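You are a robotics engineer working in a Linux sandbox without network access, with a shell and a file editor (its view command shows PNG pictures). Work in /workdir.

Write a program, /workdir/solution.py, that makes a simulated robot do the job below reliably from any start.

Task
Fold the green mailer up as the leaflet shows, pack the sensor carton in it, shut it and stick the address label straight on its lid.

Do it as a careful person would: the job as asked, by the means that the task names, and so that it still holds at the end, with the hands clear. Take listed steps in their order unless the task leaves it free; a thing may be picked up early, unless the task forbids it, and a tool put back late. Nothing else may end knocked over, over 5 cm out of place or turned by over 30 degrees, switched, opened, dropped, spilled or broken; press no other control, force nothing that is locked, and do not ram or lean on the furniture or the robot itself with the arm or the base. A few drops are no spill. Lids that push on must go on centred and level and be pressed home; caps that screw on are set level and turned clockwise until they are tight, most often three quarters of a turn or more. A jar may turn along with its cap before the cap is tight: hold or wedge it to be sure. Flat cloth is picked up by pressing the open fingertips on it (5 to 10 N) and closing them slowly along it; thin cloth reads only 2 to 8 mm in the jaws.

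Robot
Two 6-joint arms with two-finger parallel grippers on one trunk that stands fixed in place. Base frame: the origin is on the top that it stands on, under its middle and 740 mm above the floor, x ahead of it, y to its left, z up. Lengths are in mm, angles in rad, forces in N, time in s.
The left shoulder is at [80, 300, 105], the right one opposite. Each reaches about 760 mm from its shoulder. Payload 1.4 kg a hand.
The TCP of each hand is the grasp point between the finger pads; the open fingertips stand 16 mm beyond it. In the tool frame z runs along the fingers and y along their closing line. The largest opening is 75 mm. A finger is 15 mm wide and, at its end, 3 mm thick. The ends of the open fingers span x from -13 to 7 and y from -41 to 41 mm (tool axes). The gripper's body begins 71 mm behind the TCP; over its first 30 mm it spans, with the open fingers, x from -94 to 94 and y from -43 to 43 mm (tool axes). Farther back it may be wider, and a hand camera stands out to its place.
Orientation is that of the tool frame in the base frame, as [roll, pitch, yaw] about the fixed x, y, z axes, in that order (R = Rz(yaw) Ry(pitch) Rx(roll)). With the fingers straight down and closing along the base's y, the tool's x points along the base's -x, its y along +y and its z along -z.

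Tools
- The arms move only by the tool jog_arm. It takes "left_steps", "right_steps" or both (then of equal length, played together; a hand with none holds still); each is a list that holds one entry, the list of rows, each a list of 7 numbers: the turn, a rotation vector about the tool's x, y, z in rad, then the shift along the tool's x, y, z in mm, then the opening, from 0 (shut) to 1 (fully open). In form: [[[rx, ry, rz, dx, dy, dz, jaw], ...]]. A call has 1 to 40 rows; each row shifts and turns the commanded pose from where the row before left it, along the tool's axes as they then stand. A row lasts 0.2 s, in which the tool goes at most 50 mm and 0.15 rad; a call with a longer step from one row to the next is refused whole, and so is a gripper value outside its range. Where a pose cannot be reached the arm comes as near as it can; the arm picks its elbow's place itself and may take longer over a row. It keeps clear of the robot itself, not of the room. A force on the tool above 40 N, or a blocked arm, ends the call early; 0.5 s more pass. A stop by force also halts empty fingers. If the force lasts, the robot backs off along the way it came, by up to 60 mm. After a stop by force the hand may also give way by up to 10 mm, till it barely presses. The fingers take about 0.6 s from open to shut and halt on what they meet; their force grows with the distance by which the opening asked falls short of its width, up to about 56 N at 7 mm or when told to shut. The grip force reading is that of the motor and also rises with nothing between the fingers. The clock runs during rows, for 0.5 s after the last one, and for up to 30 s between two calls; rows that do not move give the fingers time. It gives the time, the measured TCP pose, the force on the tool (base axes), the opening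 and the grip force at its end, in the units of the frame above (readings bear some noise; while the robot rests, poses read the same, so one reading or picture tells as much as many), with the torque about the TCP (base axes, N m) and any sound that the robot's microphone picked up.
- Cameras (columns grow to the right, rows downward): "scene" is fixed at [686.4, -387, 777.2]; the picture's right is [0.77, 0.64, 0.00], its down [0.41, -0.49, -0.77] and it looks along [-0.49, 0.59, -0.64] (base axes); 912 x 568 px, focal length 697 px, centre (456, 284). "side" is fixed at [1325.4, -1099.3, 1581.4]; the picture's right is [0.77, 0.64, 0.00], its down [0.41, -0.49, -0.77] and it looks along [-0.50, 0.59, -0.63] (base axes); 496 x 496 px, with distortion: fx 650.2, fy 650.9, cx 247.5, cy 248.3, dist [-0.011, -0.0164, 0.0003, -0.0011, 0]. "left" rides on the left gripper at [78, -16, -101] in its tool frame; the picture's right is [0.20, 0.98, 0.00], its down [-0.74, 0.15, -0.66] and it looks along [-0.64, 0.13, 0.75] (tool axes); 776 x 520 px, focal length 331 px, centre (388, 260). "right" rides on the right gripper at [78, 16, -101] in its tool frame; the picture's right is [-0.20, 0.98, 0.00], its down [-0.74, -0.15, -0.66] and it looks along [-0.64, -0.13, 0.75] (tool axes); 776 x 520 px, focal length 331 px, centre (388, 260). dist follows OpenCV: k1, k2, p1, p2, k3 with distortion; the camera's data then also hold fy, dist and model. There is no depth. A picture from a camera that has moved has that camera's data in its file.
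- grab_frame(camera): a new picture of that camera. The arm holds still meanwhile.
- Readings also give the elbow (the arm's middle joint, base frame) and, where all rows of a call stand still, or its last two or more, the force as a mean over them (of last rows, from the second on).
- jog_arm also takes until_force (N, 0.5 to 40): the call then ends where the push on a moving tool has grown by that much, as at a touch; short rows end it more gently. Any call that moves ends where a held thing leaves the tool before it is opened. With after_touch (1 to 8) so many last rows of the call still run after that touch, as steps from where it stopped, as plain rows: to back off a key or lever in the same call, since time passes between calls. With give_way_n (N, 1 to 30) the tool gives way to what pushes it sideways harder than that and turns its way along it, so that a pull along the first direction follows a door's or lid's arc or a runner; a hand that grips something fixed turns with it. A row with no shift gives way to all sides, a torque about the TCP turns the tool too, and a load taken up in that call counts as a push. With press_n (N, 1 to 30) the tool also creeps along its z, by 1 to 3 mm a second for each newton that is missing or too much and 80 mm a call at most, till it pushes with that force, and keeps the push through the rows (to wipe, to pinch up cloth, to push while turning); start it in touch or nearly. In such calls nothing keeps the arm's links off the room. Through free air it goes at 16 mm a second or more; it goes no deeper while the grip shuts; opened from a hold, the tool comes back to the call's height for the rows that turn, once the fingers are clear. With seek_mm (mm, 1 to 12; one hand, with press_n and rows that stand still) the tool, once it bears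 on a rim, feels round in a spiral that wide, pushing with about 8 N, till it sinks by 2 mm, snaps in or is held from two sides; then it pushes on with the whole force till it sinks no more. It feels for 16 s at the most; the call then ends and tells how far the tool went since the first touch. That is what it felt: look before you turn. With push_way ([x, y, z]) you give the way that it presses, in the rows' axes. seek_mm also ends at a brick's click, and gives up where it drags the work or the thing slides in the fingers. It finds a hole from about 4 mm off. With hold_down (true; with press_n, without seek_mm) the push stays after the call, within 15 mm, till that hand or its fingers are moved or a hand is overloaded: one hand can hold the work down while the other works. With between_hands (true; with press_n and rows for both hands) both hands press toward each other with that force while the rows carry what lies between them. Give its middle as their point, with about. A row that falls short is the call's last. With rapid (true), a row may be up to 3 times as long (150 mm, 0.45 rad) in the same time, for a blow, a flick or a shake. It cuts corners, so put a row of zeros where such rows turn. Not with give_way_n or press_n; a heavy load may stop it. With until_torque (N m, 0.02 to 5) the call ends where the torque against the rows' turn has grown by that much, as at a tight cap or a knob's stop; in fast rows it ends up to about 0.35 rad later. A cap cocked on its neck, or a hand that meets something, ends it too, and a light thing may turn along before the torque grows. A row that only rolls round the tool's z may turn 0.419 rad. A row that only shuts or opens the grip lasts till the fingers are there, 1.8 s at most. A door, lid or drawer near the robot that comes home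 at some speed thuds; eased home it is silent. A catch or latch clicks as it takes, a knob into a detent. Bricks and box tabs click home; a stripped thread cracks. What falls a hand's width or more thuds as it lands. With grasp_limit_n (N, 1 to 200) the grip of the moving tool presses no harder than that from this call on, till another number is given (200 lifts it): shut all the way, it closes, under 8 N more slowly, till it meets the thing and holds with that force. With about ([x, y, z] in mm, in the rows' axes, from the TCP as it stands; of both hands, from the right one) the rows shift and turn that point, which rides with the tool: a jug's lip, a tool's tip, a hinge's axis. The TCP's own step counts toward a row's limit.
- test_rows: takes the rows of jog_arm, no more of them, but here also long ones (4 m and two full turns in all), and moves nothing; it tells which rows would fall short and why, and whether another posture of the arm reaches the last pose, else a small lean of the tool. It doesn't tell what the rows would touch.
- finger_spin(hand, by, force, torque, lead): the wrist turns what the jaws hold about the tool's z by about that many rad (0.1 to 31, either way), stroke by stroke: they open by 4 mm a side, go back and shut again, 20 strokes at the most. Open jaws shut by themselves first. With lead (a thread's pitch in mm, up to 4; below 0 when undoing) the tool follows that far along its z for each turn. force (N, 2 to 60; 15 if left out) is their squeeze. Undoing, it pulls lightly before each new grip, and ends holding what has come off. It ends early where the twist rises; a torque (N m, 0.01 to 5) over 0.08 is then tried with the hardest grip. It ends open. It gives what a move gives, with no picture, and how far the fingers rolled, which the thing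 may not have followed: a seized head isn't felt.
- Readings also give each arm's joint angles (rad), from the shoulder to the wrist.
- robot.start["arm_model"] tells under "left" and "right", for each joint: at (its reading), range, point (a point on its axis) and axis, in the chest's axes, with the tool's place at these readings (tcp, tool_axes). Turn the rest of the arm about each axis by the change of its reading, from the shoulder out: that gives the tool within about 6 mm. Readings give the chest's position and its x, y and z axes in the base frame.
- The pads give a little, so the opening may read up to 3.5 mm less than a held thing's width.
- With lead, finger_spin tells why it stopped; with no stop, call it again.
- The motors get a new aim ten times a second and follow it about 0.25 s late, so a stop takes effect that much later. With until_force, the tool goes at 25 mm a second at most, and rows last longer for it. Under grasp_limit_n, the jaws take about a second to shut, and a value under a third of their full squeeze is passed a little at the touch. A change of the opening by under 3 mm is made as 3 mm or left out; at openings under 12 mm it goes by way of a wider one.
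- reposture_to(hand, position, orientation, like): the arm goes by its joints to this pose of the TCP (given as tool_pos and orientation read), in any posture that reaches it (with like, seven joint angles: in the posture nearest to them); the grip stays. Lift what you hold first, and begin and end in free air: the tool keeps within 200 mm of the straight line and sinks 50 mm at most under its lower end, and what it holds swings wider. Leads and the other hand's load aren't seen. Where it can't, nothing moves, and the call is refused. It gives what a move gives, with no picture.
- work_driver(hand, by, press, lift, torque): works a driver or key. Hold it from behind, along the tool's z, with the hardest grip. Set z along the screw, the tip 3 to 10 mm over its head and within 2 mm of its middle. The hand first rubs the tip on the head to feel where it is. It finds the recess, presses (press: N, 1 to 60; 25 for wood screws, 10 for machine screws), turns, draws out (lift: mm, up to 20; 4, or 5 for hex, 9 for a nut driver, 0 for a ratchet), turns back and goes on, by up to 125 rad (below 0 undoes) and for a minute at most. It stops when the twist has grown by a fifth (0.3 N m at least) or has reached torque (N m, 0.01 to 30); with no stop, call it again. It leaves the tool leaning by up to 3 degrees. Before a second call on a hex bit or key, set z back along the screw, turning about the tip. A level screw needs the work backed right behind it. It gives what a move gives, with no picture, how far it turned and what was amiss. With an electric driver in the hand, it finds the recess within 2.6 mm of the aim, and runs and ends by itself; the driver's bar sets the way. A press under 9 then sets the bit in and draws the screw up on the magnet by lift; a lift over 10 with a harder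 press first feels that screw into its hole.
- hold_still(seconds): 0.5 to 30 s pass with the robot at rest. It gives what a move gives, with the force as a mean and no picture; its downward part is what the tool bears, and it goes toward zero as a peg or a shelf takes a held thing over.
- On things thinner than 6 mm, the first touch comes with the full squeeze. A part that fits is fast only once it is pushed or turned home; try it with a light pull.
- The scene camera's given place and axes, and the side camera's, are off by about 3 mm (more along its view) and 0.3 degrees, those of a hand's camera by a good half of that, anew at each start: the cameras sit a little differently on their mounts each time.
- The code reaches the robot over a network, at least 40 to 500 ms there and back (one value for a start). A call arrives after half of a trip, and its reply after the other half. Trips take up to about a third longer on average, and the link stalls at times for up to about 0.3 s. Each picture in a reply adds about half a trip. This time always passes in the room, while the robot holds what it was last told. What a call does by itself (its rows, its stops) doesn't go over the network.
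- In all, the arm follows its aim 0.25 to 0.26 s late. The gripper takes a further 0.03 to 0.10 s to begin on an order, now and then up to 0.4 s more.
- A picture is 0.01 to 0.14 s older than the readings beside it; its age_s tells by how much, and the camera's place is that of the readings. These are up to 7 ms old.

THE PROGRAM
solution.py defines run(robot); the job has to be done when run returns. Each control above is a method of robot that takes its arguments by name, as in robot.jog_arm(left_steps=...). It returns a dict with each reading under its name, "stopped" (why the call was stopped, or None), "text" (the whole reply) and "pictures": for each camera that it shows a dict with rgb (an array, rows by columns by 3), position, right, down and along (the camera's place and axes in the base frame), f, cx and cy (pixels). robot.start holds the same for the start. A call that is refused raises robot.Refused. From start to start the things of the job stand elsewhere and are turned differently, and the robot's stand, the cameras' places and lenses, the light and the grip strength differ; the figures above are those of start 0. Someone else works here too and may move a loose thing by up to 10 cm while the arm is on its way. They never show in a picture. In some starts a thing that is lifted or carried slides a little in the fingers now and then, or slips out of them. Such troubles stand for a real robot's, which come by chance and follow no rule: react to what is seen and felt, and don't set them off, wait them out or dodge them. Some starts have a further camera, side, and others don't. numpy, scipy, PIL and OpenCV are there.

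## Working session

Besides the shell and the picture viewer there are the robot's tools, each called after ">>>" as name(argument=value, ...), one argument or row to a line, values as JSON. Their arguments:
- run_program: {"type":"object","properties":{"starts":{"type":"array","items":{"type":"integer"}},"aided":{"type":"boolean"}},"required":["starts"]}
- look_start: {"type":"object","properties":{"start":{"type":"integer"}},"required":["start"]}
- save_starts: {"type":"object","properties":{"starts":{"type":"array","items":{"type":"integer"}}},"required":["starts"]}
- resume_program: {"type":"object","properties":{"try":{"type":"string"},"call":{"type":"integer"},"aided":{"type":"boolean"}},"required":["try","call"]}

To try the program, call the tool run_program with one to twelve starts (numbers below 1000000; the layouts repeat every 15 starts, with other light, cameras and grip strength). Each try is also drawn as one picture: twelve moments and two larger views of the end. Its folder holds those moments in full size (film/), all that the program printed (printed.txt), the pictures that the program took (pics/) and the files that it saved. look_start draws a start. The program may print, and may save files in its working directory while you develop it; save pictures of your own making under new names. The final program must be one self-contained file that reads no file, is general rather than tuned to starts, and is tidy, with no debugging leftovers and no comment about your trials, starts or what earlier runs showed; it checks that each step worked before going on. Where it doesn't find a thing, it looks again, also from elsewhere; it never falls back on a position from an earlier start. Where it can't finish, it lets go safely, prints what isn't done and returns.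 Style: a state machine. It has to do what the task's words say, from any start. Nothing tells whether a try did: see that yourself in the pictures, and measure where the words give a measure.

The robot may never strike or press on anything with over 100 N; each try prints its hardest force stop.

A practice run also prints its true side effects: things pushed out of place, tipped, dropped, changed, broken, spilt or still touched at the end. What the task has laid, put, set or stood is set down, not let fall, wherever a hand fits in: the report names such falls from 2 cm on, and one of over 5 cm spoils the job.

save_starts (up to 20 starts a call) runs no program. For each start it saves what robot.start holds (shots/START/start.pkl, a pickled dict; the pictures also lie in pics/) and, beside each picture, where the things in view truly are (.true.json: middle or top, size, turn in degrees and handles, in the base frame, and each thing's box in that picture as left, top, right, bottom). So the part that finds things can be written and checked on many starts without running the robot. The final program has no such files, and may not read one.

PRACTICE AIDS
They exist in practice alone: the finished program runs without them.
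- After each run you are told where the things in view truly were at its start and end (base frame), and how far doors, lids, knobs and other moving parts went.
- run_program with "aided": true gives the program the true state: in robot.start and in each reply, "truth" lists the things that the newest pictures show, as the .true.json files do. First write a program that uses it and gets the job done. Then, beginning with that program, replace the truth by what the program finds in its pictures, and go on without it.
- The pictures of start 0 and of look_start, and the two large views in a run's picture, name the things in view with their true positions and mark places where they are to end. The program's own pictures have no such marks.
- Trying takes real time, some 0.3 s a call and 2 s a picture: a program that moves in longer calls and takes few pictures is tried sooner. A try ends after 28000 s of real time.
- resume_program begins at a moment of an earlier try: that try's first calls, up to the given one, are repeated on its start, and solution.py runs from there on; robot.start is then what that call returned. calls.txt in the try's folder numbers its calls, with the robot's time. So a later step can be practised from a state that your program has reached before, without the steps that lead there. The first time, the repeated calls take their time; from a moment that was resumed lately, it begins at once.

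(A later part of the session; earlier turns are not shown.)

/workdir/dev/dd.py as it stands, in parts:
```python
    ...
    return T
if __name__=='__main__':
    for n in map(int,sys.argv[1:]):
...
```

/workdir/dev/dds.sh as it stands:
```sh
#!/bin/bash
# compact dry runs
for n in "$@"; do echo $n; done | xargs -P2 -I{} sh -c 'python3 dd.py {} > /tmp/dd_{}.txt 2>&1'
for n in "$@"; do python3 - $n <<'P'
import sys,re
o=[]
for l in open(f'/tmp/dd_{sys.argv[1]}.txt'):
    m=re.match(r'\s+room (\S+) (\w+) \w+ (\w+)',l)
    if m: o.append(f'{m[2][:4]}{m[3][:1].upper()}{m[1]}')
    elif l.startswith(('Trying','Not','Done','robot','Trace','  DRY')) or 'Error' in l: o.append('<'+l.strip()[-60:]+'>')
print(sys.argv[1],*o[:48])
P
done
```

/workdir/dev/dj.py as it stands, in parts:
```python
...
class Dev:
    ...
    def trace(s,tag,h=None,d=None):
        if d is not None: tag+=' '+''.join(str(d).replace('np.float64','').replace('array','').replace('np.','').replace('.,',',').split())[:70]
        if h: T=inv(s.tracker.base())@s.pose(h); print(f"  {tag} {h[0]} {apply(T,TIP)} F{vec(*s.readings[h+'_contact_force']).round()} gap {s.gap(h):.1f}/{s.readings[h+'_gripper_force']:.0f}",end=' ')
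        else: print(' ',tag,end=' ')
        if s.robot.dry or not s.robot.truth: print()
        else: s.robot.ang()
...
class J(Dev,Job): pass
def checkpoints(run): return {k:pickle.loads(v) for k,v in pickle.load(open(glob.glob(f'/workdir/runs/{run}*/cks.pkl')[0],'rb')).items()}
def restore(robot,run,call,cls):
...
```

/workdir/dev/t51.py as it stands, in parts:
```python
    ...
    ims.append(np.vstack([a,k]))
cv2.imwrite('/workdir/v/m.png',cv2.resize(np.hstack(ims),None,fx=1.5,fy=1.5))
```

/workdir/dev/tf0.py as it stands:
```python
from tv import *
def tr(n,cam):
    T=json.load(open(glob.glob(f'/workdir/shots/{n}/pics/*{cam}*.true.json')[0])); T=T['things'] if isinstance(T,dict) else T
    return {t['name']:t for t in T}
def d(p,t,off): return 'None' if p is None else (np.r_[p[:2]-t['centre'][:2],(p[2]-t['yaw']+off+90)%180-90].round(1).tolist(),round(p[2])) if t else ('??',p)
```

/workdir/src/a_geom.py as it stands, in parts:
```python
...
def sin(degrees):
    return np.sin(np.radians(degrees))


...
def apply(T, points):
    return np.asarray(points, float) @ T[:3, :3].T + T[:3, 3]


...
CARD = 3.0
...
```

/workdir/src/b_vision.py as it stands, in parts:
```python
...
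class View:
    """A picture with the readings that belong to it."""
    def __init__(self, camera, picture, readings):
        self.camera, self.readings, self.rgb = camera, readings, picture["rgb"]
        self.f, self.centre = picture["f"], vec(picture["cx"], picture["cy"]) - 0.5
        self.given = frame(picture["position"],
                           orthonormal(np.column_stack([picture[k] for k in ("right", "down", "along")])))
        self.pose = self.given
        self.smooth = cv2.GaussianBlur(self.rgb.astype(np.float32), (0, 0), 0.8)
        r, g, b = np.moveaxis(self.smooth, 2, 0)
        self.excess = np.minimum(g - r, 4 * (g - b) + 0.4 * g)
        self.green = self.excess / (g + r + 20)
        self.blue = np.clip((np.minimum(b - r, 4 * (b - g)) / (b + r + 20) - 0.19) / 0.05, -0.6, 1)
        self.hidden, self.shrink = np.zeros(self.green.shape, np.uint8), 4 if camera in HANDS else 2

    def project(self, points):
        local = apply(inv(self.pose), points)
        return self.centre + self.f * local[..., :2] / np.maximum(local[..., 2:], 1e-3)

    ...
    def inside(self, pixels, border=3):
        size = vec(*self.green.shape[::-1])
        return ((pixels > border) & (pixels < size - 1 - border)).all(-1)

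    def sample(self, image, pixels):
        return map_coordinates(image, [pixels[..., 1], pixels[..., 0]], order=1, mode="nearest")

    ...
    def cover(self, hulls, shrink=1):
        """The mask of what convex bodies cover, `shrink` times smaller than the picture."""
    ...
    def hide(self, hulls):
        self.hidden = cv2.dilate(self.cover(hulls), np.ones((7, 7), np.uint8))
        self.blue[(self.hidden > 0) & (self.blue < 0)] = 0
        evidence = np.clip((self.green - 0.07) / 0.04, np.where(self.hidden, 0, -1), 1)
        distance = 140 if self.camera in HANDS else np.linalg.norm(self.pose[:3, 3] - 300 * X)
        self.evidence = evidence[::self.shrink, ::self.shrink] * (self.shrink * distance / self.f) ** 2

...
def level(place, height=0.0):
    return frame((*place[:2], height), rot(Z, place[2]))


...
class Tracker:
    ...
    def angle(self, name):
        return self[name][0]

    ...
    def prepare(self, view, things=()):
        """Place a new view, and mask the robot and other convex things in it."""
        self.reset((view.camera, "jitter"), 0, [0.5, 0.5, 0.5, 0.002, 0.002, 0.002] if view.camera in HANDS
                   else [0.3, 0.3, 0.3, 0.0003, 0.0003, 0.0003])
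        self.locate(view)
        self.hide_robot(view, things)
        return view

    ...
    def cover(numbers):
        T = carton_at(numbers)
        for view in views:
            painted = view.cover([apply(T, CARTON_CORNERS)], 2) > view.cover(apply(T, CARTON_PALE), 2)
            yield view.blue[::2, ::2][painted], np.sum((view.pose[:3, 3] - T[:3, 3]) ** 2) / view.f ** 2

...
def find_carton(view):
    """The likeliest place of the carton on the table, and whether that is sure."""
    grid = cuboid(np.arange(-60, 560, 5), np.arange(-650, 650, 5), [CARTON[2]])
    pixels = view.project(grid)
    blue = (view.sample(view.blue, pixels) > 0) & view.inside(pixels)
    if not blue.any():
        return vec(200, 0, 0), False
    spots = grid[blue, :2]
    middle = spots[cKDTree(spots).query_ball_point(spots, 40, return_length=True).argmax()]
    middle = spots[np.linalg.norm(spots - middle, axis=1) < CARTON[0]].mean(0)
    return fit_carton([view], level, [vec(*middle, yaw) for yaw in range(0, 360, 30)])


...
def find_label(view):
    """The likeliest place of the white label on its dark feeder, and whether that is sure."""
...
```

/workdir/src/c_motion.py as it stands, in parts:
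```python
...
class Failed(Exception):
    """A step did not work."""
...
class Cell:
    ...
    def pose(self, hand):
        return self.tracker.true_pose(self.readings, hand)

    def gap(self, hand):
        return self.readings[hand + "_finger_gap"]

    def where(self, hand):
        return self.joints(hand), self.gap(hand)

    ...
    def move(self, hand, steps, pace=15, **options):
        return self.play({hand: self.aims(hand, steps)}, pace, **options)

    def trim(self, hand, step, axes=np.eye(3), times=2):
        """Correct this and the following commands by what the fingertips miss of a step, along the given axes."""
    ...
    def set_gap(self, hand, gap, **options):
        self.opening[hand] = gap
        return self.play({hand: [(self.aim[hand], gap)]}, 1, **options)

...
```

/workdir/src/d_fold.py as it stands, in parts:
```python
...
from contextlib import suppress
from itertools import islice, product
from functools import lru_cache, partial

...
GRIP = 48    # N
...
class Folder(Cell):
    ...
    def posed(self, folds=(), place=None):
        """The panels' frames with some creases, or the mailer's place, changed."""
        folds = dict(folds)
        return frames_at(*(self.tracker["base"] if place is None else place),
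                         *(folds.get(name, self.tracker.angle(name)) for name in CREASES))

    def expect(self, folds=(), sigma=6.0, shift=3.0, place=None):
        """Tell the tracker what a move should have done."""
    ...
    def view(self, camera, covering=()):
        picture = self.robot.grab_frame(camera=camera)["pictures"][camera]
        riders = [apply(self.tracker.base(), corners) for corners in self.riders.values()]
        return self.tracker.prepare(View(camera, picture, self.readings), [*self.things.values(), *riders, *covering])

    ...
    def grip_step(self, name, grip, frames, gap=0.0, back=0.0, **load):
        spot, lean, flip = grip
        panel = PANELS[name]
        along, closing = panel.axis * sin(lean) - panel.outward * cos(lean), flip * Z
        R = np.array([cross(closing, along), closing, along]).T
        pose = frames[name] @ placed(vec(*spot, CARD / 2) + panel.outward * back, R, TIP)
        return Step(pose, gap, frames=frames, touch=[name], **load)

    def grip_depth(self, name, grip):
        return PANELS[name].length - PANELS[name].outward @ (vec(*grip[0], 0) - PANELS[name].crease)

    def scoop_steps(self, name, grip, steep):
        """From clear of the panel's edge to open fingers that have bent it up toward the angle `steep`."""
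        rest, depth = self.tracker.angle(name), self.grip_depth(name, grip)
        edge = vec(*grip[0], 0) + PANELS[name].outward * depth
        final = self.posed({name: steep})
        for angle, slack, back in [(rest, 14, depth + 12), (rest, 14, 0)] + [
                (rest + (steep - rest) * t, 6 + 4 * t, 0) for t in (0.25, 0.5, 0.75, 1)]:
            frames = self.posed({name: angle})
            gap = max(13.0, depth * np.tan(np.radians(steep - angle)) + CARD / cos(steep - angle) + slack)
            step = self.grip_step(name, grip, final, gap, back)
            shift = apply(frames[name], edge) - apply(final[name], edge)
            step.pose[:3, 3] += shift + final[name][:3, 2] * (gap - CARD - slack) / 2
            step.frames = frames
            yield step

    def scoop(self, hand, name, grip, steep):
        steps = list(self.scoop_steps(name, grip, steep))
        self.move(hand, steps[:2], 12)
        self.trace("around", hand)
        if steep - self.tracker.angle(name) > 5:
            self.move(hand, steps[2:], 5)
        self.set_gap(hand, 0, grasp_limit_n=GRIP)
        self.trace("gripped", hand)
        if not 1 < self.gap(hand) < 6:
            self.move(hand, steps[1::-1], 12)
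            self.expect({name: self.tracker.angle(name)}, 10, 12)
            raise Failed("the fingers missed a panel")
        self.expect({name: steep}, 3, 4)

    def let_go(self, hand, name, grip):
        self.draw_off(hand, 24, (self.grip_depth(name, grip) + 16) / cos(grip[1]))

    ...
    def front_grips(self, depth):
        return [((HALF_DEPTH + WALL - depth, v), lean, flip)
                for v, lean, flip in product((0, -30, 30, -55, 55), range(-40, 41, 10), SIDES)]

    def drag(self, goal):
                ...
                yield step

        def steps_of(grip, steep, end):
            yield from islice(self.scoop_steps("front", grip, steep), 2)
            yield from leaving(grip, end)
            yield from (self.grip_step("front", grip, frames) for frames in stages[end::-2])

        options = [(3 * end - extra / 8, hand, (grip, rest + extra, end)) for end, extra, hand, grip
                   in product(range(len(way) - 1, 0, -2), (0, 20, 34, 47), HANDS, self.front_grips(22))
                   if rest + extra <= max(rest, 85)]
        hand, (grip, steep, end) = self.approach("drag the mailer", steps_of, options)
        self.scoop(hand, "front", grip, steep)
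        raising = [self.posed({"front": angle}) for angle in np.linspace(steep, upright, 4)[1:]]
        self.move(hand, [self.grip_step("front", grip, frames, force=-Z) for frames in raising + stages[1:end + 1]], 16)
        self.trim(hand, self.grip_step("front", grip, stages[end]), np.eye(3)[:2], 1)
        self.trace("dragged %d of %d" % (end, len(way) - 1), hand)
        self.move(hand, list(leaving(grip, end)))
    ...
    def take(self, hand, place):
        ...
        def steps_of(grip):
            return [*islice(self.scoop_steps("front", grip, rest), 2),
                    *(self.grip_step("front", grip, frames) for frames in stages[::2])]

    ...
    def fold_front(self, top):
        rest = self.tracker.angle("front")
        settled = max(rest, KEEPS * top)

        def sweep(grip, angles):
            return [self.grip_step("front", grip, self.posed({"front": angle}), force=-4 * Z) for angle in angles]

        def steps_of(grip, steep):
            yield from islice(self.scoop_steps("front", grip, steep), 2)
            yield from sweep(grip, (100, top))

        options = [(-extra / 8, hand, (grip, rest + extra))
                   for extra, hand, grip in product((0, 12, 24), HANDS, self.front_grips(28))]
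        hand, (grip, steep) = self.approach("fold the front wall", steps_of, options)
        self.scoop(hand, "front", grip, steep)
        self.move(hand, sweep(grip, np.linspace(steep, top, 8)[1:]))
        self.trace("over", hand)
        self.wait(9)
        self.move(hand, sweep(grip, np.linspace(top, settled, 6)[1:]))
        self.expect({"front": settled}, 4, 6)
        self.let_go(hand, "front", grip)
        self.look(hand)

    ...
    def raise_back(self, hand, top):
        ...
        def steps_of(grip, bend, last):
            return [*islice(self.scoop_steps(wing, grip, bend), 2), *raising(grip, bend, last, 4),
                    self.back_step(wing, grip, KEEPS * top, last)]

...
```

>>> run_program(
  starts=[0,2,6],
  aided=true,
)

```text
start 0: the program ran to its end; ended at 369 s after 156 calls; force stops 0; side effects: none; picture: runs/055_start0/film.png
truly, at the start (base frame, mm): green mailer middle [261.0, 243.0, 2.0], turned 127.0 degrees; sensor carton middle [125.0, -120.0, 16.0], turned 89.0 degrees; green mailer inside top [258.0, 241.0, 3.0], turned 127.0 degrees; address label middle [138.0, 550.0, 75.0], turned 89.0 degrees; green mailer front wall middle [330.0, 294.0, 2.0], turned to 0.0 degrees (shut 90.0, open 0.0); green mailer left front ear middle [395.0, 206.0, 2.0], turned to -0.0 degrees (shut 90.0, open 0.0); green mailer right front ear middle [263.0, 382.0, 2.0], turned to -0.0 degrees (shut 90.0, open 0.0); green mailer left outer wall middle [332.0, 149.0, 2.0], turned to -0.0 degrees (shut 90.0, open 0.0); green mailer left wall top middle [351.0, 123.0, 2.0], turned to 0.0 degrees (shut 90.0, open 0.0); green mailer left inner wall middle [370.0, 98.0, 2.0], turned to 0.0 degrees (shut 90.0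, open 0.0); green mailer right outer wall middle [191.0, 338.0, 2.0], turned to -0.0 degrees (shut 90.0, open 0.0); green mailer back wall middle [193.0, 192.0, 2.0], turned to -0.0 degrees (shut 90.0, open 0.0); green mailer left back ear middle [260.0, 105.0, 2.0], turned to 0.0 degrees (shut 90.0, open 0.0); green mailer right wall top middle [172.0, 363.0, 2.0], turned to 0.0 degrees (shut 90.0, open 0.0); green mailer right inner wall middle [153.0, 389.0, 2.0], turned to 0.0 degrees (shut 90.0, open 0.0); green mailer right back ear middle [128.0, 281.0, 2.0], turned to 0.0 degrees (shut 90.0, open 0.0)
truly, at the end (base frame, mm): green mailer middle [244.0, 172.0, 2.0], turned 121.0 degrees; sensor carton middle [125.0, -120.0, 16.0], turned 89.0 degrees; green mailer inside top [241.0, 170.0, 3.0], turned 121.0 degrees; address label middle [138.0, 550.0, 75.0], turned 89.0 degrees; label feeder middle [102.0, 551.0, 38.0], turned 89.0 degrees; green mailer right inner wall middle [151.0, 328.0, 2.0], turned to -0.1 degrees (shut 90.0, open 0.0); green mailer right wall top middle [168.0, 301.0, 2.0], turned to -0.1 degrees (shut 90.0, open 0.0); green mailer right front ear middle [258.0, 308.0, 14.0], turned to 0.0 degrees (shut 90.0, open 0.0); green mailer right outer wall middle [184.0, 273.0, 2.0], turned to 0.1 degrees (shut 90.0, open 0.0); green mailer right back ear middle [116.0, 223.0, 2.0], turned to 0.1 degrees (shut 90.0, open 0.0); green mailer front wall middle [315.0, 214.0, 15.0], turned to 27.0 degrees (shut 90.0, open 0.0); green mailer right lid wing middle [48.0, 169.0, 2.0], turned to 0.2 degrees (shut 90.0, open 0.0); green mailer back wall middle [171.0, 128.0, 2.0], turned to 0.0 degrees (shut 90.0, open 0.0)
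truly, parts that move: green mailer front wall turns from 90 (shut) to 0 (open) degrees: 0 at the start, 0 to 56.9 on the way, 27 at the end; green mailer left front ear turns from 90 (shut) to 0 (open) degrees: -0 at the start, -0 to -0 on the way, 0 at the end; green mailer right front ear turns from 90 (shut) to 0 (open) degrees: -0 at the start, -0 to -0 on the way, 0 at the end; green mailer left outer wall turns from 90 (shut) to 0 (open) degrees: -0 at the start, -0.1 to 0.5 on the way, 0.1 at the end; green mailer left wall top turns from 90 (shut) to 0 (open) degrees: 0 at the start, 0 to 0 on the way, -0 at the end; green mailer left inner wall turns from 90 (shut) to 0 (open) degrees: 0 at the start, 0 to 0 on the way, -0 at the end; green mailer right outer wall turns from 90 (shut) to 0 (open) degrees: -0 at the start, -0 to 0.4 on the way, 0.1 at the end; green mailer back wall turns from 90 (shut) to 0 (open) degrees: -0 at the start, -0.8 to 0.7 on the way, 0 at the end
Trying again to turn the mailer's front toward the robot: the fingers missed a panel.
 Trying again to turn the mailer's front toward the robot: the fingers missed a panel.
 Trying again to turn the mailer's front toward the robot: the fingers missed a panel.
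 Not done: could not turn the mailer's front toward the robot, nor do what comes after that.

start 2: the program ran to its end; ended at 285 s after 134 calls; force stops 0; side effects: none; picture: runs/055_start2/film.png
truly, at the start (base frame, mm): green mailer middle [215.0, 319.0, 2.0], turned 69.0 degrees; sensor carton middle [91.0, -84.0, 16.0], turned 90.0 degrees; green mailer inside top [212.0, 320.0, 3.0], turned 69.0 degrees; address label middle [87.0, 586.0, 75.0], turned 90.0 degrees; green mailer front wall middle [295.0, 288.0, 2.0], turned to 0.0 degrees (shut 90.0, open 0.0); green mailer right front ear middle [333.0, 391.0, 2.0], turned to -0.0 degrees (shut 90.0, open 0.0); green mailer left front ear middle [255.0, 186.0, 2.0], turned to -0.0 degrees (shut 90.0, open 0.0); green mailer right outer wall middle [257.0, 428.0, 2.0], turned to -0.0 degrees (shut 90.0, open 0.0); green mailer right wall top middle [269.0, 459.0, 2.0], turned to 0.0 degrees (shut 90.0, open 0.0); green mailer right inner wall middle [280.0, 488.0, 2.0], turned to 0.0 degrees (shut 90.0, open 0.0); green mailer left outer wall middle [174.0, 209.0, 2.0], turned to -0.0 degrees (shut 90.0, open 0.0); green mailer left wall top middle [162.0, 178.0, 2.0], turned to 0.0 degrees (shut 90.0, open 0.0); green mailer back wall middle [135.0, 349.0, 2.0], turned to -0.0 degrees (shut 90.0, open 0.0); green mailer right back ear middle [176.0, 451.0, 2.0], turned to 0.0 degrees (shut 90.0, open 0.0); green mailer left inner wall middle [151.0, 149.0, 2.0], turned to 0.0 degrees (shut 90.0, open 0.0); green mailer left back ear middle [98.0, 246.0, 2.0], turned to 0.0 degrees (shut 90.0, open 0.0)
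truly, at the end (base frame, mm): green mailer middle [215.0, 319.0, 2.0], turned 69.0 degrees; sensor carton middle [91.0, -84.0, 16.0], turned 90.0 degrees; green mailer inside top [212.0, 320.0, 3.0], turned 69.0 degrees; address label middle [87.0, 586.0, 75.0], turned 90.0 degrees; label feeder middle [51.0, 586.0, 38.0], turned 90.0 degrees; green mailer right back ear middle [176.0, 451.0, 2.0], turned to 0.0 degrees (shut 90.0, open 0.0); green mailer right lid wing middle [91.0, 471.0, 2.0], turned to 0.0 degrees (shut 90.0, open 0.0); green mailer right inner wall middle [280.0, 488.0, 2.0], turned to 0.0 degrees (shut 90.0, open 0.0); green mailer right wall top middle [269.0, 459.0, 2.0], turned to 0.0 degrees (shut 90.0, open 0.0); green mailer right outer wall middle [257.0, 428.0, 2.0], turned to -0.0 degrees (shut 90.0, open 0.0); green mailer lid middle [57.0, 379.0, 2.0], turned to -0.0 degrees (shut 90.0, open 0.0); green mailer back wall middle [135.0, 349.0, 2.0], turned to -0.0 degrees (shut 90.0, open 0.0); green mailer tuck flap middle [-18.0, 407.0, 2.0], turned to -0.0 degrees (shut 90.0, open 0.0); green mailer right front ear middle [333.0, 391.0, 2.0], turned to -0.0 degrees (shut 90.0, open 0.0); green mailer front wall middle [295.0, 288.0, 2.0], turned to 0.0 degrees (shut 90.0, open 0.0); green mailer left lid wing middle [21.0, 287.0, 2.0], turned to 0.0 degrees (shut 90.0, open 0.0)
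truly, parts that move: green mailer front wall turns from 90 (shut) to 0 (open) degrees: 0 at the start, 0 to 0 on the way, 0 at the end; green mailer right front ear turns from 90 (shut) to 0 (open) degrees: -0 at the start, -0 to -0 on the way, -0 at the end; green mailer left front ear turns from 90 (shut) to 0 (open) degrees: -0 at the start, -0 to -0 on the way, -0 at the end; green mailer right outer wall turns from 90 (shut) to 0 (open) degrees: -0 at the start, -0 to -0 on the way, -0 at the end; green mailer right wall top turns from 90 (shut) to 0 (open) degrees: 0 at the start, 0 to 0 on the way, 0 at the end; green mailer right inner wall turns from 90 (shut) to 0 (open) degrees: 0 at the start, 0 to 0 on the way, 0 at the end; green mailer left outer wall turns from 90 (shut) to 0 (open) degrees: -0 at the start, -0 to -0 on the way, -0 at the end; green mailer left wall top turns from 90 (shut) to 0 (open) degrees: 0 at the start, 0 to 0 on the way, 0 at the end
Trying again to find the table's edge, the mailer, the carton and the label: did not find the carton.
 Trying again to find the table's edge, the mailer, the carton and the label: did not find the carton.
 Trying again to find the table's edge, the mailer, the carton and the label: did not find the carton.
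 Not done: could not find the table's edge, the mailer, the carton and the label, nor do what comes after that.

start 6: the program ran to its end; ended at 277 s after 159 calls; force stops 0; side effects: none; picture: runs/055_start6/film.png
truly, at the start (base frame, mm): green mailer middle [209.0, 215.0, 2.0], turned 98.0 degrees; sensor carton middle [138.0, -123.0, 16.0], turned 91.0 degrees; green mailer inside top [205.0, 214.0, 3.0], turned 98.0 degrees; address label middle [119.0, 547.0, 75.0], turned 91.0 degrees; green mailer front wall middle [294.0, 227.0, 2.0], turned to 0.0 degrees (shut 90.0, open 0.0); green mailer right front ear middle [277.0, 335.0, 2.0], turned to -0.0 degrees (shut 90.0, open 0.0); green mailer left front ear middle [308.0, 118.0, 2.0], turned to -0.0 degrees (shut 90.0, open 0.0); green mailer right outer wall middle [193.0, 331.0, 2.0], turned to -0.0 degrees (shut 90.0, open 0.0); green mailer right wall top middle [188.0, 363.0, 2.0], turned to 0.0 degrees (shut 90.0, open 0.0); green mailer right inner wall middle [183.0, 395.0, 2.0], turned to 0.0 degrees (shut 90.0, open 0.0); green mailer left outer wall middle [226.0, 98.0, 2.0], turned to -0.0 degrees (shut 90.0, open 0.0); green mailer left wall top middle [230.0, 66.0, 2.0], turned to 0.0 degrees (shut 90.0, open 0.0); green mailer right back ear middle [110.0, 311.0, 2.0], turned to 0.0 degrees (shut 90.0, open 0.0); green mailer back wall middle [124.0, 203.0, 2.0], turned to -0.0 degrees (shut 90.0, open 0.0); green mailer left inner wall middle [235.0, 35.0, 2.0], turned to 0.0 degrees (shut 90.0, open 0.0); green mailer left back ear middle [141.0, 94.0, 2.0], turned to 0.0 degrees (shut 90.0, open 0.0)
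truly, at the end (base frame, mm): green mailer middle [209.0, 215.0, 2.0], turned 98.0 degrees; sensor carton middle [138.0, -123.0, 16.0], turned 91.0 degrees; green mailer inside top [205.0, 214.0, 3.0], turned 98.0 degrees; address label middle [119.0, 547.0, 75.0], turned 91.0 degrees; label feeder middle [83.0, 546.0, 38.0], turned 91.0 degrees; green mailer right inner wall middle [183.0, 395.0, 2.0], turned to 0.0 degrees (shut 90.0, open 0.0); green mailer right wall top middle [188.0, 363.0, 2.0], turned to 0.0 degrees (shut 90.0, open 0.0); green mailer right outer wall middle [193.0, 331.0, 2.0], turned to -0.0 degrees (shut 90.0, open 0.0); green mailer right back ear middle [110.0, 311.0, 2.0], turned to 0.0 degrees (shut 90.0, open 0.0); green mailer right front ear middle [277.0, 335.0, 2.0], turned to -0.0 degrees (shut 90.0, open 0.0); green mailer right lid wing middle [27.0, 288.0, 2.0], turned to 0.0 degrees (shut 90.0, open 0.0); green mailer back wall middle [124.0, 203.0, 2.0], turned to -0.0 degrees (shut 90.0, open 0.0); green mailer front wall middle [294.0, 227.0, 2.0], turned to 0.0 degrees (shut 90.0, open 0.0); green mailer lid middle [41.0, 191.0, 2.0], turned to -0.0 degrees (shut 90.0, open 0.0); green mailer tuck flap middle [-38.0, 179.0, 2.0], turned to -0.0 degrees (shut 90.0, open 0.0)
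truly, parts that move: green mailer front wall turns from 90 (shut) to 0 (open) degrees: 0 at the start, 0 to 0 on the way, 0 at the end; green mailer right front ear turns from 90 (shut) to 0 (open) degrees: -0 at the start, -0 to -0 on the way, -0 at the end; green mailer left front ear turns from 90 (shut) to 0 (open) degrees: -0 at the start, -0 to -0 on the way, -0 at the end; green mailer right outer wall turns from 90 (shut) to 0 (open) degrees: -0 at the start, -0 to -0 on the way, -0 at the end; green mailer right wall top turns from 90 (shut) to 0 (open) degrees: 0 at the start, 0 to 0 on the way, 0 at the end; green mailer right inner wall turns from 90 (shut) to 0 (open) degrees: 0 at the start, 0 to 0 on the way, 0 at the end; green mailer left outer wall turns from 90 (shut) to 0 (open) degrees: -0 at the start, -0 to -0 on the way, -0 at the end; green mailer left wall top turns from 90 (shut) to 0 (open) degrees: 0 at the start, 0 to 0 on the way, 0 at the end
Trying again to find the table's edge, the mailer, the carton and the label: did not find the carton.
 Trying again to find the table's edge, the mailer, the carton and the label: did not find the carton.
 Trying again to find the table's edge, the mailer, the carton and the label: did not find the carton.
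 Not done: could not find the table's edge, the mailer, the carton and the label, nor do what comes after that.
```

```bash
cd /workdir; cut -c1-190 runs/055_start0/trace.txt | head -70; cut -c1-150 runs/055_start2/trace.txt | head -8; cat > dev/mont.py <<'E'
import sys,pickle,cv2,numpy as np,glob
def mont(ims,cols,w,out,tags=None):
    T=[]
    for i,im in enumerate(ims):
        h=int(w*520/776); s=min(w/im.shape[1],h/im.shape[0]); t=np.zeros((h,w,3),np.uint8)
        r=cv2.resize(im,None,fx=s,fy=s,interpolation=cv2.INTER_AREA if s<1 else cv2.INTER_CUBIC); t[:r.shape[0],:r.shape[1]]=r[:h,:w]
        cv2.putText(t,str(tags[i] if tags else i),(4,16),0,.55,(0,255,255),1,cv2.LINE_AA); T.append(t)
    while len(T)%cols: T.append(T[0]*0)
    cv2.imwrite(out,np.vstack([np.hstack(T[i:i+cols]) for i in range(0,len(T),cols)]))
def last(k=-1): return sorted(glob.glob('/workdir/runs/*'))[k]
class Pic(dict):
    def __missing__(s,k): return cv2.imread(s['file'])[...,::-1].copy()
def folder(d): return d if d.startswith('/') else glob.glob('/workdir/runs/'+(d.replace('_','_start') if '_' in d and 'start' not in d else d+'*'))[0]
def load(d=None):
    d=folder(d or last()); L=pickle.load(open(d+'/log.pkl','rb'))
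    if L and 'rgb' not in L[0]['pic']:
        F=sorted(glob.glob(d+'/pics/*.png'),key=lambda f:int(f.split('/')[-1].split('_')[0]))[-len(L):]
        for l,f in zip(L,F): assert l['cam'] in f.split('/')[-1]; l['pic']=Pic(l['pic'],file=f)
    return L
if __name__=='__main__':
    a=sys.argv[1:]; L=load(a[0] if a and a[0]!='-' else None)
    cols=int(a[1]) if len(a)>1 else 3; w=int(a[2]) if len(a)>2 else 500
    idx=eval(a[3]) if len(a)>3 else range(len(L))
    mont([np.ascontiguousarray(L[i]['pic']['rgb'][...,::-1]) for i in idx],cols,w,'/workdir/v/m.png',[f"{i} {L[i]['tag']}" for i in idx])
E
python3 - <<'E'
import sys; sys.path.insert(0,'/workdir/dev')
import mont,numpy as np
A=mont.load('055_2'); B=mont.load('055_6')
mont.mont([np.ascontiguousarray(l['pic']['rgb'][...,::-1]) for l in A[1:5]+B[1:5]],4,400,'/workdir/v/m.png')
E
```

```text
== survey call 0 t 0 cpu 1
Trying again to find the table's edge, the mailer, the carton and the label: did not find the carton.
   look 13 l 517/535 2s err [ 3.4 -3.  -0.2]
   look 15 r 404/418 2s err [ 4.7 -3.4 -0.2]
== survey call 41 t 69 cpu 14
  found the carton scene pics 18 18 [ 130.1 -121.5   88.5] true ([125.0, -120.0, 16.0], 89.0)
  found the label scene pics 18 18 [139.8 548.8  -1.5] true ([138.0, 550.0, 75.0], 89.0)
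   look 18 l 500/521 2s err [ 4.3 -1.7 -0.4]
   look 20 l 465/477 2s err [ 3.5 -2.4 -0.4]
   look 22 l 419/437 1s err [ 2.9 -2.2 -0.5]
   look 24 l 436/447 2s err [ 2.5 -2.6 -0.5]
   look 26 r 367/388 3s err [ 2.6 -1.8 -0.5]
   look 28 r 492/508 2s err [ 2.7 -2.  -0.5]
   look 30 r 377/387 2s err [ 2.7 -2.  -0.5]
  edge 404.0 carton err [0.8 0.2] label err [1.5 1. ]
== lift_front call 66 t 139 cpu 33
   look 32 l 446/475 2s err [ 2.9 -2.  -0.5]
  slide the blank (0,90,180) l [-32.6   0.2  49.2] F[2. 0. 0.] gap 0.0/38  | [261. 243.  37.] 0 c70
  slid l [ 49.6 -63.6   2.7] F[-5.  0.  3.] gap 0.0/38  | [351. 238.  34.] 0 c71
   look 34 l 451/467 2s err [ 2.7 -2.2  0.1]
== lift_front call 74 t 163 cpu 37
   look 36 l 416/426 2s err [ 1.8 -2.7  0.1]
  lift the front wall (45,45,-1) l [83.7 44.6 36. ] F[-2. -2. -0.] gap 74.7/0  | [353. 237.  34.] 0 c77
  pressed l [85.7 44.5 -8. ] F[-1. -1. 16.] gap 75.0/2  | [353. 237.  34.] 0 c80
  pinched l [82.  44.2 -6.7] F[-0.  1. 14.] gap 64.2/13  | [354. 238.  34.] 0 c81
  swung l [66.6 43.  18.3] F[ 6.  2. 16.] gap 53.4/9 FR=57 | [349. 234.  34.] 0 c82
   look 38 l 342/356 2s err [ 1.1 -3.   0. ]
== lift_front call 87 t 190 cpu 42
== turn_round call 87 t 190 cpu 42
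   look 40 l 430/437 2s err [ 1.  -3.   0.1]
  drag the mailer (((92.5,-30),10,-1),(75.71415614247604),6) l [ 97.9 -29.9  45. ] F[-2.  1. -0.] gap 43.5/0 FR=29 | [345. 230.  35.] 0 c90
  around l [ 91.5 -27.9   9.7] F[2. 0. 0.] gap 43.5/0 FR=29 | [345. 230.  35.] 0 c91
  gripped l [ 68.6 -29.7  35.4] F[ 0. -1. -0.] gap 0.0/19 FR=30 | [323. 214.  34.] 0 c93
Trying again to turn the mailer's front toward the robot: the fingers missed a panel.
   look 42 l 500/507 2s err [ 2.  -3.3 -0.3]
   look 44 r 370/385 2s err [ 1.9 -3.3 -0.2]
== turn_round call 103 t 231 cpu 52
   look 46 l 448/455 2s err [ 1.9 -3.3 -0.2]
  drag the mailer (((92.5,-55),30,-1),(70.55936450913758),4) l [101.2 -52.1  40. ] F[-0.  0. -1.] gap 42.4/0 FR=25 | [324. 215.  34.] 0 c107
  around l [ 93.4 -54.5   9.6] F[-1.  0.  0.] gap 42.4/0 FR=25 | [324. 215.  34.] 0 c108
  gripped l [ 72.2 -53.7  35.4] F[1. 0. 0.] gap 0.0/43 FR=26 | [281. 193.  28.] 1 c110
Trying again to turn the mailer's front toward the robot: the fingers missed a panel.
   look 48 l 441/463 2s err [ 1.3 -2.8 -0.7]
   look 50 r 393/418 2s err [ 1.4 -3.  -0.7]
== turn_round call 120 t 277 cpu 62
   look 52 l 469/498 2s err [ 1.6 -2.9 -0.7]
  drag the mailer (((92.5,55),0,1),(68.93056579453807),15) l [105.4  55.4  39.5] F[1. 0. 1.] gap 41.9/0 FR=23 | [280. 193.  28.] 0 c124
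  around l [92.4 56.5  9.6] F[1. 0. 1.] gap 41.9/0 FR=23 | [280. 193.  28.] 0 c125
  gripped l [72.2 55.4 34.1] F[ 0.  0. -2.] gap 0.0/7 FR=27 | [262. 183.  29.] 0 c127
Trying again to turn the mailer's front toward the robot: the fingers missed a panel.
  TEXT 129 None ['left hand out of reach, approached as far as the arm can: row 6 (row 6: joint 4 at its end (1 is at the shoulder); short by 10.0 mm and 0.0 rad)']
   look 54 l 433/445 2s err [ 1.5 -2.8 -0. ]
   look 56 r 384/407 2s err [ 1.4 -2.8 -0. ]
== turn_round call 138 t 320 cpu 70
   look 58 l 452/470 1s err [ 1.5 -2.8 -0. ]
  drag the mailer (((92.5,55),0,1),(71.10566978450603),15) l [102.8  56.   41.5] F[-1. -0.  1.] gap 41.6/0 FR=25 | [263. 183.  29.] 0 c142
  around l [91.4 55.8  9.4] F[ 0. -0. -0.] gap 41.6/0 FR=25 | [263. 183.  29.] 0 c143
  gripped l [68.3 55.4 35.3] F[0. 0. 0.] gap 0.0/20 FR=27 | [244. 172.  31.] 0 c145
Trying again to turn the mailer's front toward the robot: the fingers missed a panel.
   look 60 l 391/405 2s err [ 2.2 -3.4 -0.4]
   look 62 r 380/396 2s err [ 2.2 -3.4 -0.4]
== turn_round call 155 t 362 cpu 77
Not done: could not turn the mailer's front toward the robot, nor do what comes after that.
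== survey call 0 t 0 cpu 1
Trying again to find the table's edge, the mailer, the carton and the label: did not find the carton.
== survey call 36 t 72 cpu 11
Trying again to find the table's edge, the mailer, the carton and the label: did not find the carton.
== survey call 68 t 142 cpu 20
Trying again to find the table's edge, the mailer, the carton and the label: did not find the carton.
== survey call 102 t 215 cpu 30
Trying again to find the table's edge, the mailer, the carton and the label: did not find the carton.
```

View /workdir/v/m.png

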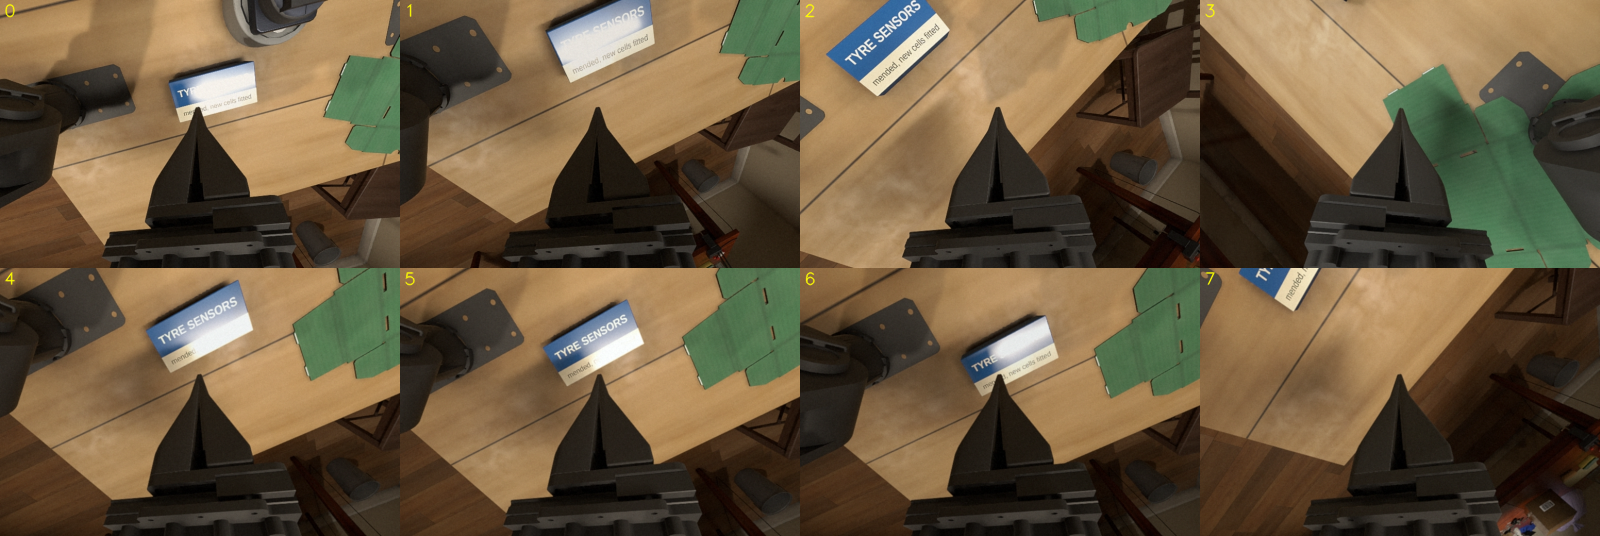

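```bash
cd /workdir; for r in runs/02[0-3]*; do echo $r; grep -A3 -E "drag the|lift the front" $r/printed.txt | grep -v look | cut -c1-160 | head -14; done; python3 - <<'E'
import sys; sys.path.insert(0,'/workdir/dev')
import mont,numpy as np
A=mont.load('055_2'); B=mont.load('055_6')
for l,pts in ((A[1],[(450,135),(470,200),(380,150),(400,200),(560,250)]),(A[2],[(400,30),(460,20),(330,60),(400,120)]),(B[3],[(450,110),(380,130),(400,200)])):
    im=l['pic']['rgb']; print([im[y,x].tolist() for x,y in pts])
E
```

```text
runs/020_start8
runs/021_start1
    hand, (grip, steep, end) = self.approach("drag the mailer", steps_of, options)
                               ~~~~~~~~~~~~~^^^^^^^^^^^^^^^^^^^^^^^^^^^^^^^^^^^^^^
  File "/workdir/src/d_fold.py", line 65, in approach
    self.travel(hand, first.pose, first.gap)
runs/021_start8
    hand, (grip, steep, end) = self.approach("drag the mailer", steps_of, options)
                               ~~~~~~~~~~~~~^^^^^^^^^^^^^^^^^^^^^^^^^^^^^^^^^^^^^^
  File "/workdir/src/d_fold.py", line 62, in approach
    hand, details = self.choose(what, steps_of, options)
--
c_motion.Failed: found no room to drag the mailer
runs/022_start1
    hand, (grip, steep, end) = self.approach("drag the mailer", steps_of, options)
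                               ~~~~~~~~~~~~~^^^^^^^^^^^^^^^^^^^^^^^^^^^^^^^^^^^^^^
  File "/workdir/src/d_fold.py", line 62, in approach
    hand, details = self.choose(what, steps_of, options)
--
c_motion.Failed: found no room to drag the mailer
runs/022_start8
    hand, (grip, steep, end) = self.approach("drag the mailer", steps_of, options)
                               ~~~~~~~~~~~~~^^^^^^^^^^^^^^^^^^^^^^^^^^^^^^^^^^^^^^
  File "/workdir/src/d_fold.py", line 65, in approach
    self.travel(hand, first.pose, first.gap)
runs/023_start1
  lift the front wall (-30, 45, -1) l [ 84.  -28.8  37.1] F[-1. -1.  0.] gap 75.0/0  | [305. 242.  11.] 0 c32
  pressed l [ 90.8 -32.3  -7.1] F[-0.  0. 17.] gap 75.0/1  | [305. 242.  11.] 0 c35
  pinched l [ 85.8 -32.2  -5.9] F[ 2.  0. 18.] gap 61.7/10  | [306. 242.  11.] 0 c36
  swung l [ 67.2 -31.6  16.8] F[ 6.  0. 16.] gap 53.6/5 FR=51 | [300. 240.  11.] 0 c37
--
  lift the front wall (-60, 45, -1) l [ 77.6 -59.7  72. ] F[-2.  1.  0.] gap 74.7/0 FR=26 | [294. 239.  11.] 0 c44
  pressed l [ 79.9 -61.9   1.8] F[ 0.  0. 16.] gap 74.7/0 FR=26 | [294. 239.  11.] 0 c46
  pinched l [ 76.5 -62.2   1.6] F[-0. -1. 17.] gap 66.0/8 FR=26 | [295. 239.  11.] 0 c47
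  swung l [ 64.4 -62.8  19.3] F[ 6.  1. 15.] gap 47.4/8 FR=73 | [289. 238.  10.] 0 c48
--
  drag the mailer (((92.5, -55), 10, 1), np.float64(73.78029244243425), 14) l [ 95.7 -55.4  55.4] F[-2. -0. -1.] gap 32.5/0 FR=40 | [284. 237.  10.] 0 c55
  around l [ 88.1 -53.9  21.5] F[-0.  1.  1.] gap 32.5/0 FR=40 | [284. 237.  10.] 0 c56
  gripped l [ 63.  -55.2  42.6] F[0. 2. 6.] gap 3.4/59 FR=53 | [258. 231.   9.] 0 c58
  dragged 14 of 14 l [ -53.5 -102.1   54.7] F[-1.  0. 13.] gap 1.9/59 FR=85 | [ 313.   83. -177.] 0 c59
runs/023_start2
  lift the front wall (60, 45, 1) l [82.5 59.3 36.8] F[-3. -1. -1.] gap 74.8/0  | [260. 317. -20.] 0 c27
  pressed l [89.4 63.3 -3.7] F[-1.  0. 18.] gap 75.0/1  | [260. 317. -20.] 0 c29
  pinched l [83.7 63.3 -3.1] F[-1.  1. 20.] gap 62.6/12  | [261. 317. -20.] 0 c30
  swung l [69.9 60.4 21.6] F[ 4. -2. 17.] gap 53.6/9 FR=58 | [259. 317. -20.] 0 c31
--
  drag the mailer (((92.5, 55), -30, 1), np.float64(76.21174304178864), 12) l [98.9 51.8 45.6] F[ 1. -2.  1.] gap 41.7/0 FR=30 | [255. 319. -20.] 0 c38
  around l [89.8 52.3 13.8] F[ 0. -0.  0.] gap 41.7/0 FR=30 | [255. 319. -20.] 0 c39
  TEXT 40 stopped in row 8 (left hand): the held thing left the tool; the commanded pose is now the measured one []
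  gripped l [64.  54.  37.7] F[-0.  0.  2.] gap 4.8/7 FR=68 | [248. 322. -19.] 1 c41
--
  drag the mailer (((92.5, 0), -20, 1), np.float64(64.76848104002346), 1) l [98.2  2.1 53.9] F[ 0. -2.  0.] gap 25.5/0 FR=44 | [ 280.   73. -175.] 0 c47
  around l [84.4  0.6 26.6] F[-1.  0.  0.] gap 25.5/0 FR=44 | [ 280.   73. -175.] 0 c48
  gripped l [71.4  0.7 34.4] F[-0.  1.  0.] gap 2.4/55 FR=62 | [ 279.   72. -174.] 1 c50
  dragged 1 of 1 l [69.3 -0.9 40.5] F[ 1. -1.  1.] gap 2.4/54 FR=83 | [ 271.   68. -178.] 2 c51
[[186, 200, 217], [242, 239, 221], [171, 184, 209], [245, 241, 233], [204, 164, 112]]
[[156, 170, 189], [156, 162, 170], [172, 184, 198], [226, 227, 209]]
[[199, 201, 209], [22, 13, 6], [229, 221, 191]]
```

```bash
cd /workdir/src; cat > ../dev/ed.py <<'E'
"""edit helpers"""
class F:
    def __init__(s,n): s.n='/workdir/src/'+n; s.s=open(s.n).read()
    def __enter__(s): return s
    def __exit__(s,t,*a):
        if t is None: open(s.n,'w').write(s.s)
    def sub(s,a,b):
        assert s.s.count(a)==1,(s.s.count(a),a); s.s=s.s.replace(a,b)
    def all(s,a,b):
        assert a in s.s,a; s.s=s.s.replace(a,b)
    def cut(s,a,b,new=''):
        i=s.s.index(a); j=s.s.index(b,i+1) if b else len(s.s); s.s=s.s[:i]+new+s.s[j:]
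E
cd ../dev; python3 - <<'E'
from ed import F
with F('d_fold.py') as f:
    f.cut('    def scoop_steps(','    def let_go(','''    def scoop_steps(self, name, grip, steep):
        """From clear of the panel's edge to round it, with open fingers that stand at the angle `steep`."""
        depth, spot = self.grip_depth(name, grip), (*grip[0], CARD / 2)
        frames, final = self.posed(), self.posed({name: steep})
        span = depth * sin(steep - self.tracker.angle(name))
        for back in (depth + 12, 0):
            step = self.grip_step(name, grip, final, span + CARD + 16, back)
            step.pose[:3, 3] += apply(frames[name], spot) - apply(final[name], spot) - final[name][:3, 2] * span / 2
            step.frames = frames
            yield step

    def scoop(self, hand, name, grip, steep):
        """The fingers wedge the panel lightly, then bend it to their own angle as they shut."""
        steps = list(self.scoop_steps(name, grip, steep))
        self.move(hand, steps[:1])
        self.trim(hand, steps[0], times=1)
        self.move(hand, steps[1:], 12)
        self.trace("around", hand)
        if steep - self.tracker.angle(name) > 15:
            self.set_gap(hand, 0, grasp_limit_n=8)
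            self.trace("wedged", hand)
        self.move(hand, [self.grip_step(name, grip, self.posed({name: steep}))], 4, grasp_limit_n=GRIP)
        if self.gap(hand) > 3.5:
            self.set_gap(hand, 0)
        self.trace("gripped", hand)
        if not 1 < self.gap(hand) < 6:
            self.let_go(hand, name, grip)
            raise Failed("the fingers missed a panel")
        self.expect({name: steep}, 3, 4)

''')
    f.all('*islice(self.scoop_steps("front", grip, rest), 2)','*self.scoop_steps("front", grip, rest)')
    f.all('islice(self.scoop_steps("front", grip, steep), 2)','self.scoop_steps("front", grip, steep)')
    f.all('*islice(self.scoop_steps(wing, grip, bend), 2)','*self.scoop_steps(wing, grip, bend)')
    f.sub('self.front_grips(22)','self.front_grips(28)')
    f.sub('from itertools import islice, product\n','')
with F('c_motion.py') as f: f.sub('islice, product','product')
with F('b_vision.py') as f:
    f.sub('''        self.blue = np.clip((np.minimum(b - r, 4 * (b - g)) / (b + r + 20) - 0.19) / 0.05, -0.6, 1)
''','''        self.blue = np.clip((np.minimum(b - r, 4 * (b - g)) / (b + r + 20) - 0.19) / 0.05, -0.6, 1)
        self.glare = (np.minimum(r, g) > 80) & (b > 0.98 * np.maximum(r, g))
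''')
    f.sub('''        self.blue[(self.hidden > 0) & (self.blue < 0)] = 0
''','''        self.blue = np.where(self.hidden, np.maximum(self.blue, 0), np.where(self.glare, np.maximum(self.blue, 0.4), self.blue))
''')
    f.sub('''    blue = (view.sample(view.blue, pixels) > 0) & view.inside(pixels)
''','''    blue = (view.sample(view.blue, pixels) > 0.5) & view.inside(pixels)
''')
E
cat > t54.py <<'E'
from dj import *
import mont
from tf0 import d
def views(run,idx=None):
    L=mont.load(run); K=checkpoints(mont.folder(run).split('/')[-1]); k=K[max(K)]; t=k['d']['tracker']
    for i,l in enumerate(L):
        if idx is None or i in idx:
            v=View(l['cam'],l['pic'],l['r']); t.prepare(v); yield i,v,{q['name']:q for q in l['truth']},t
if __name__=='__main__':
  for run in sys.argv[1:]:
    for i,v,T,t in views(run,range(14)):
        c,sc=find_carton(v); l,sl=find_label(v); print(run,i,v.camera[0],sc and 'CARTON',d(c,T.get('sensor carton'),0),sl and 'LABEL',sl and d(l,T.get('address label'),90))
E
python3 t54.py 055_2 055_6 055_0 | grep -v "False.*False" ; ./dds.sh 0 2
```

```text
055_2 0 s False ([-42.5, -7.1, 16.0], 286) LABEL ([-5.2, -2.8, -0.8], -1)
055_2 10 l False ([109.0, 84.0, -90.0], 0) LABEL ([4.8, -19.2, 1.2], 1)
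055_2 12 l False ([109.0, 84.0, -90.0], 0) LABEL ([5.2, -21.2, -1.8], 178)
055_2 13 s CARTON ([-33.3, -11.4, -4.0], 266) LABEL ([-5.2, -2.8, -0.8], -1)
0 slidB20 liftF10 dragM1 foldF1 takeM11 raisB18 foldB3 takeM11 foldE5 foldE4 takeM9 foldE5 foldE3 tipM17 takeM11 rollA8 tipM15 takeM5 rollA8 packC1 creaW1 foldT6 presL17 takeL10 pinL10 presL14 <Done.> <robot s 614.4000000000001 cpu 37>
2 slidB13 liftF12 dragM16 foldF4 takeM4 raisB14 foldB3 takeM7 foldE4 foldE3 takeM8 foldE5 foldE3 tipM9 takeM7 rollA8 tipM15 takeM1 rollA9 packC1 creaW1 foldT6 presL18 takeL11 pinL11 presL12 <Done.> <robot s 584.6 cpu 35>
```

```bash
cd /workdir/dev; cat > t55.py <<'E'
from t54 import *
ims=[]
for run,idx in eval(sys.argv[1]):
    for i,v,T,t in views(run,idx):
        c,s=find_carton(v); im=np.ascontiguousarray(v.rgb[...,::-1]).copy(); F=level(c)
        im[v.blue>0.5]=(255,80,0); im[(v.blue>0)&(v.blue<=.5)]=(255,0,255); im[v.blue==0]//=2
        for m in (v.cover([apply(F,CARTON_CORNERS)]),v.cover(apply(F,CARTON_PALE))): cv2.drawContours(im,cv2.findContours(m,cv2.RETR_LIST,cv2.CHAIN_APPROX_NONE)[0],-1,(0,255,0) if s else (0,0,255),1)
        p=v.project(apply(F,(0,0,16))).astype(int); x0,y0=np.clip(p[0]-195,0,im.shape[1]-390),np.clip(p[1]-130,0,im.shape[0]-260); ims.append(im[y0:y0+260,x0:x0+390])
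mont.mont(ims,4,390,'/workdir/v/m.png')
E
python3 t55.py "[('055_2',[1,2,13]),('055_6',[0,1,2,3]),('055_0',[1])]"
```

```text
(no output)
```

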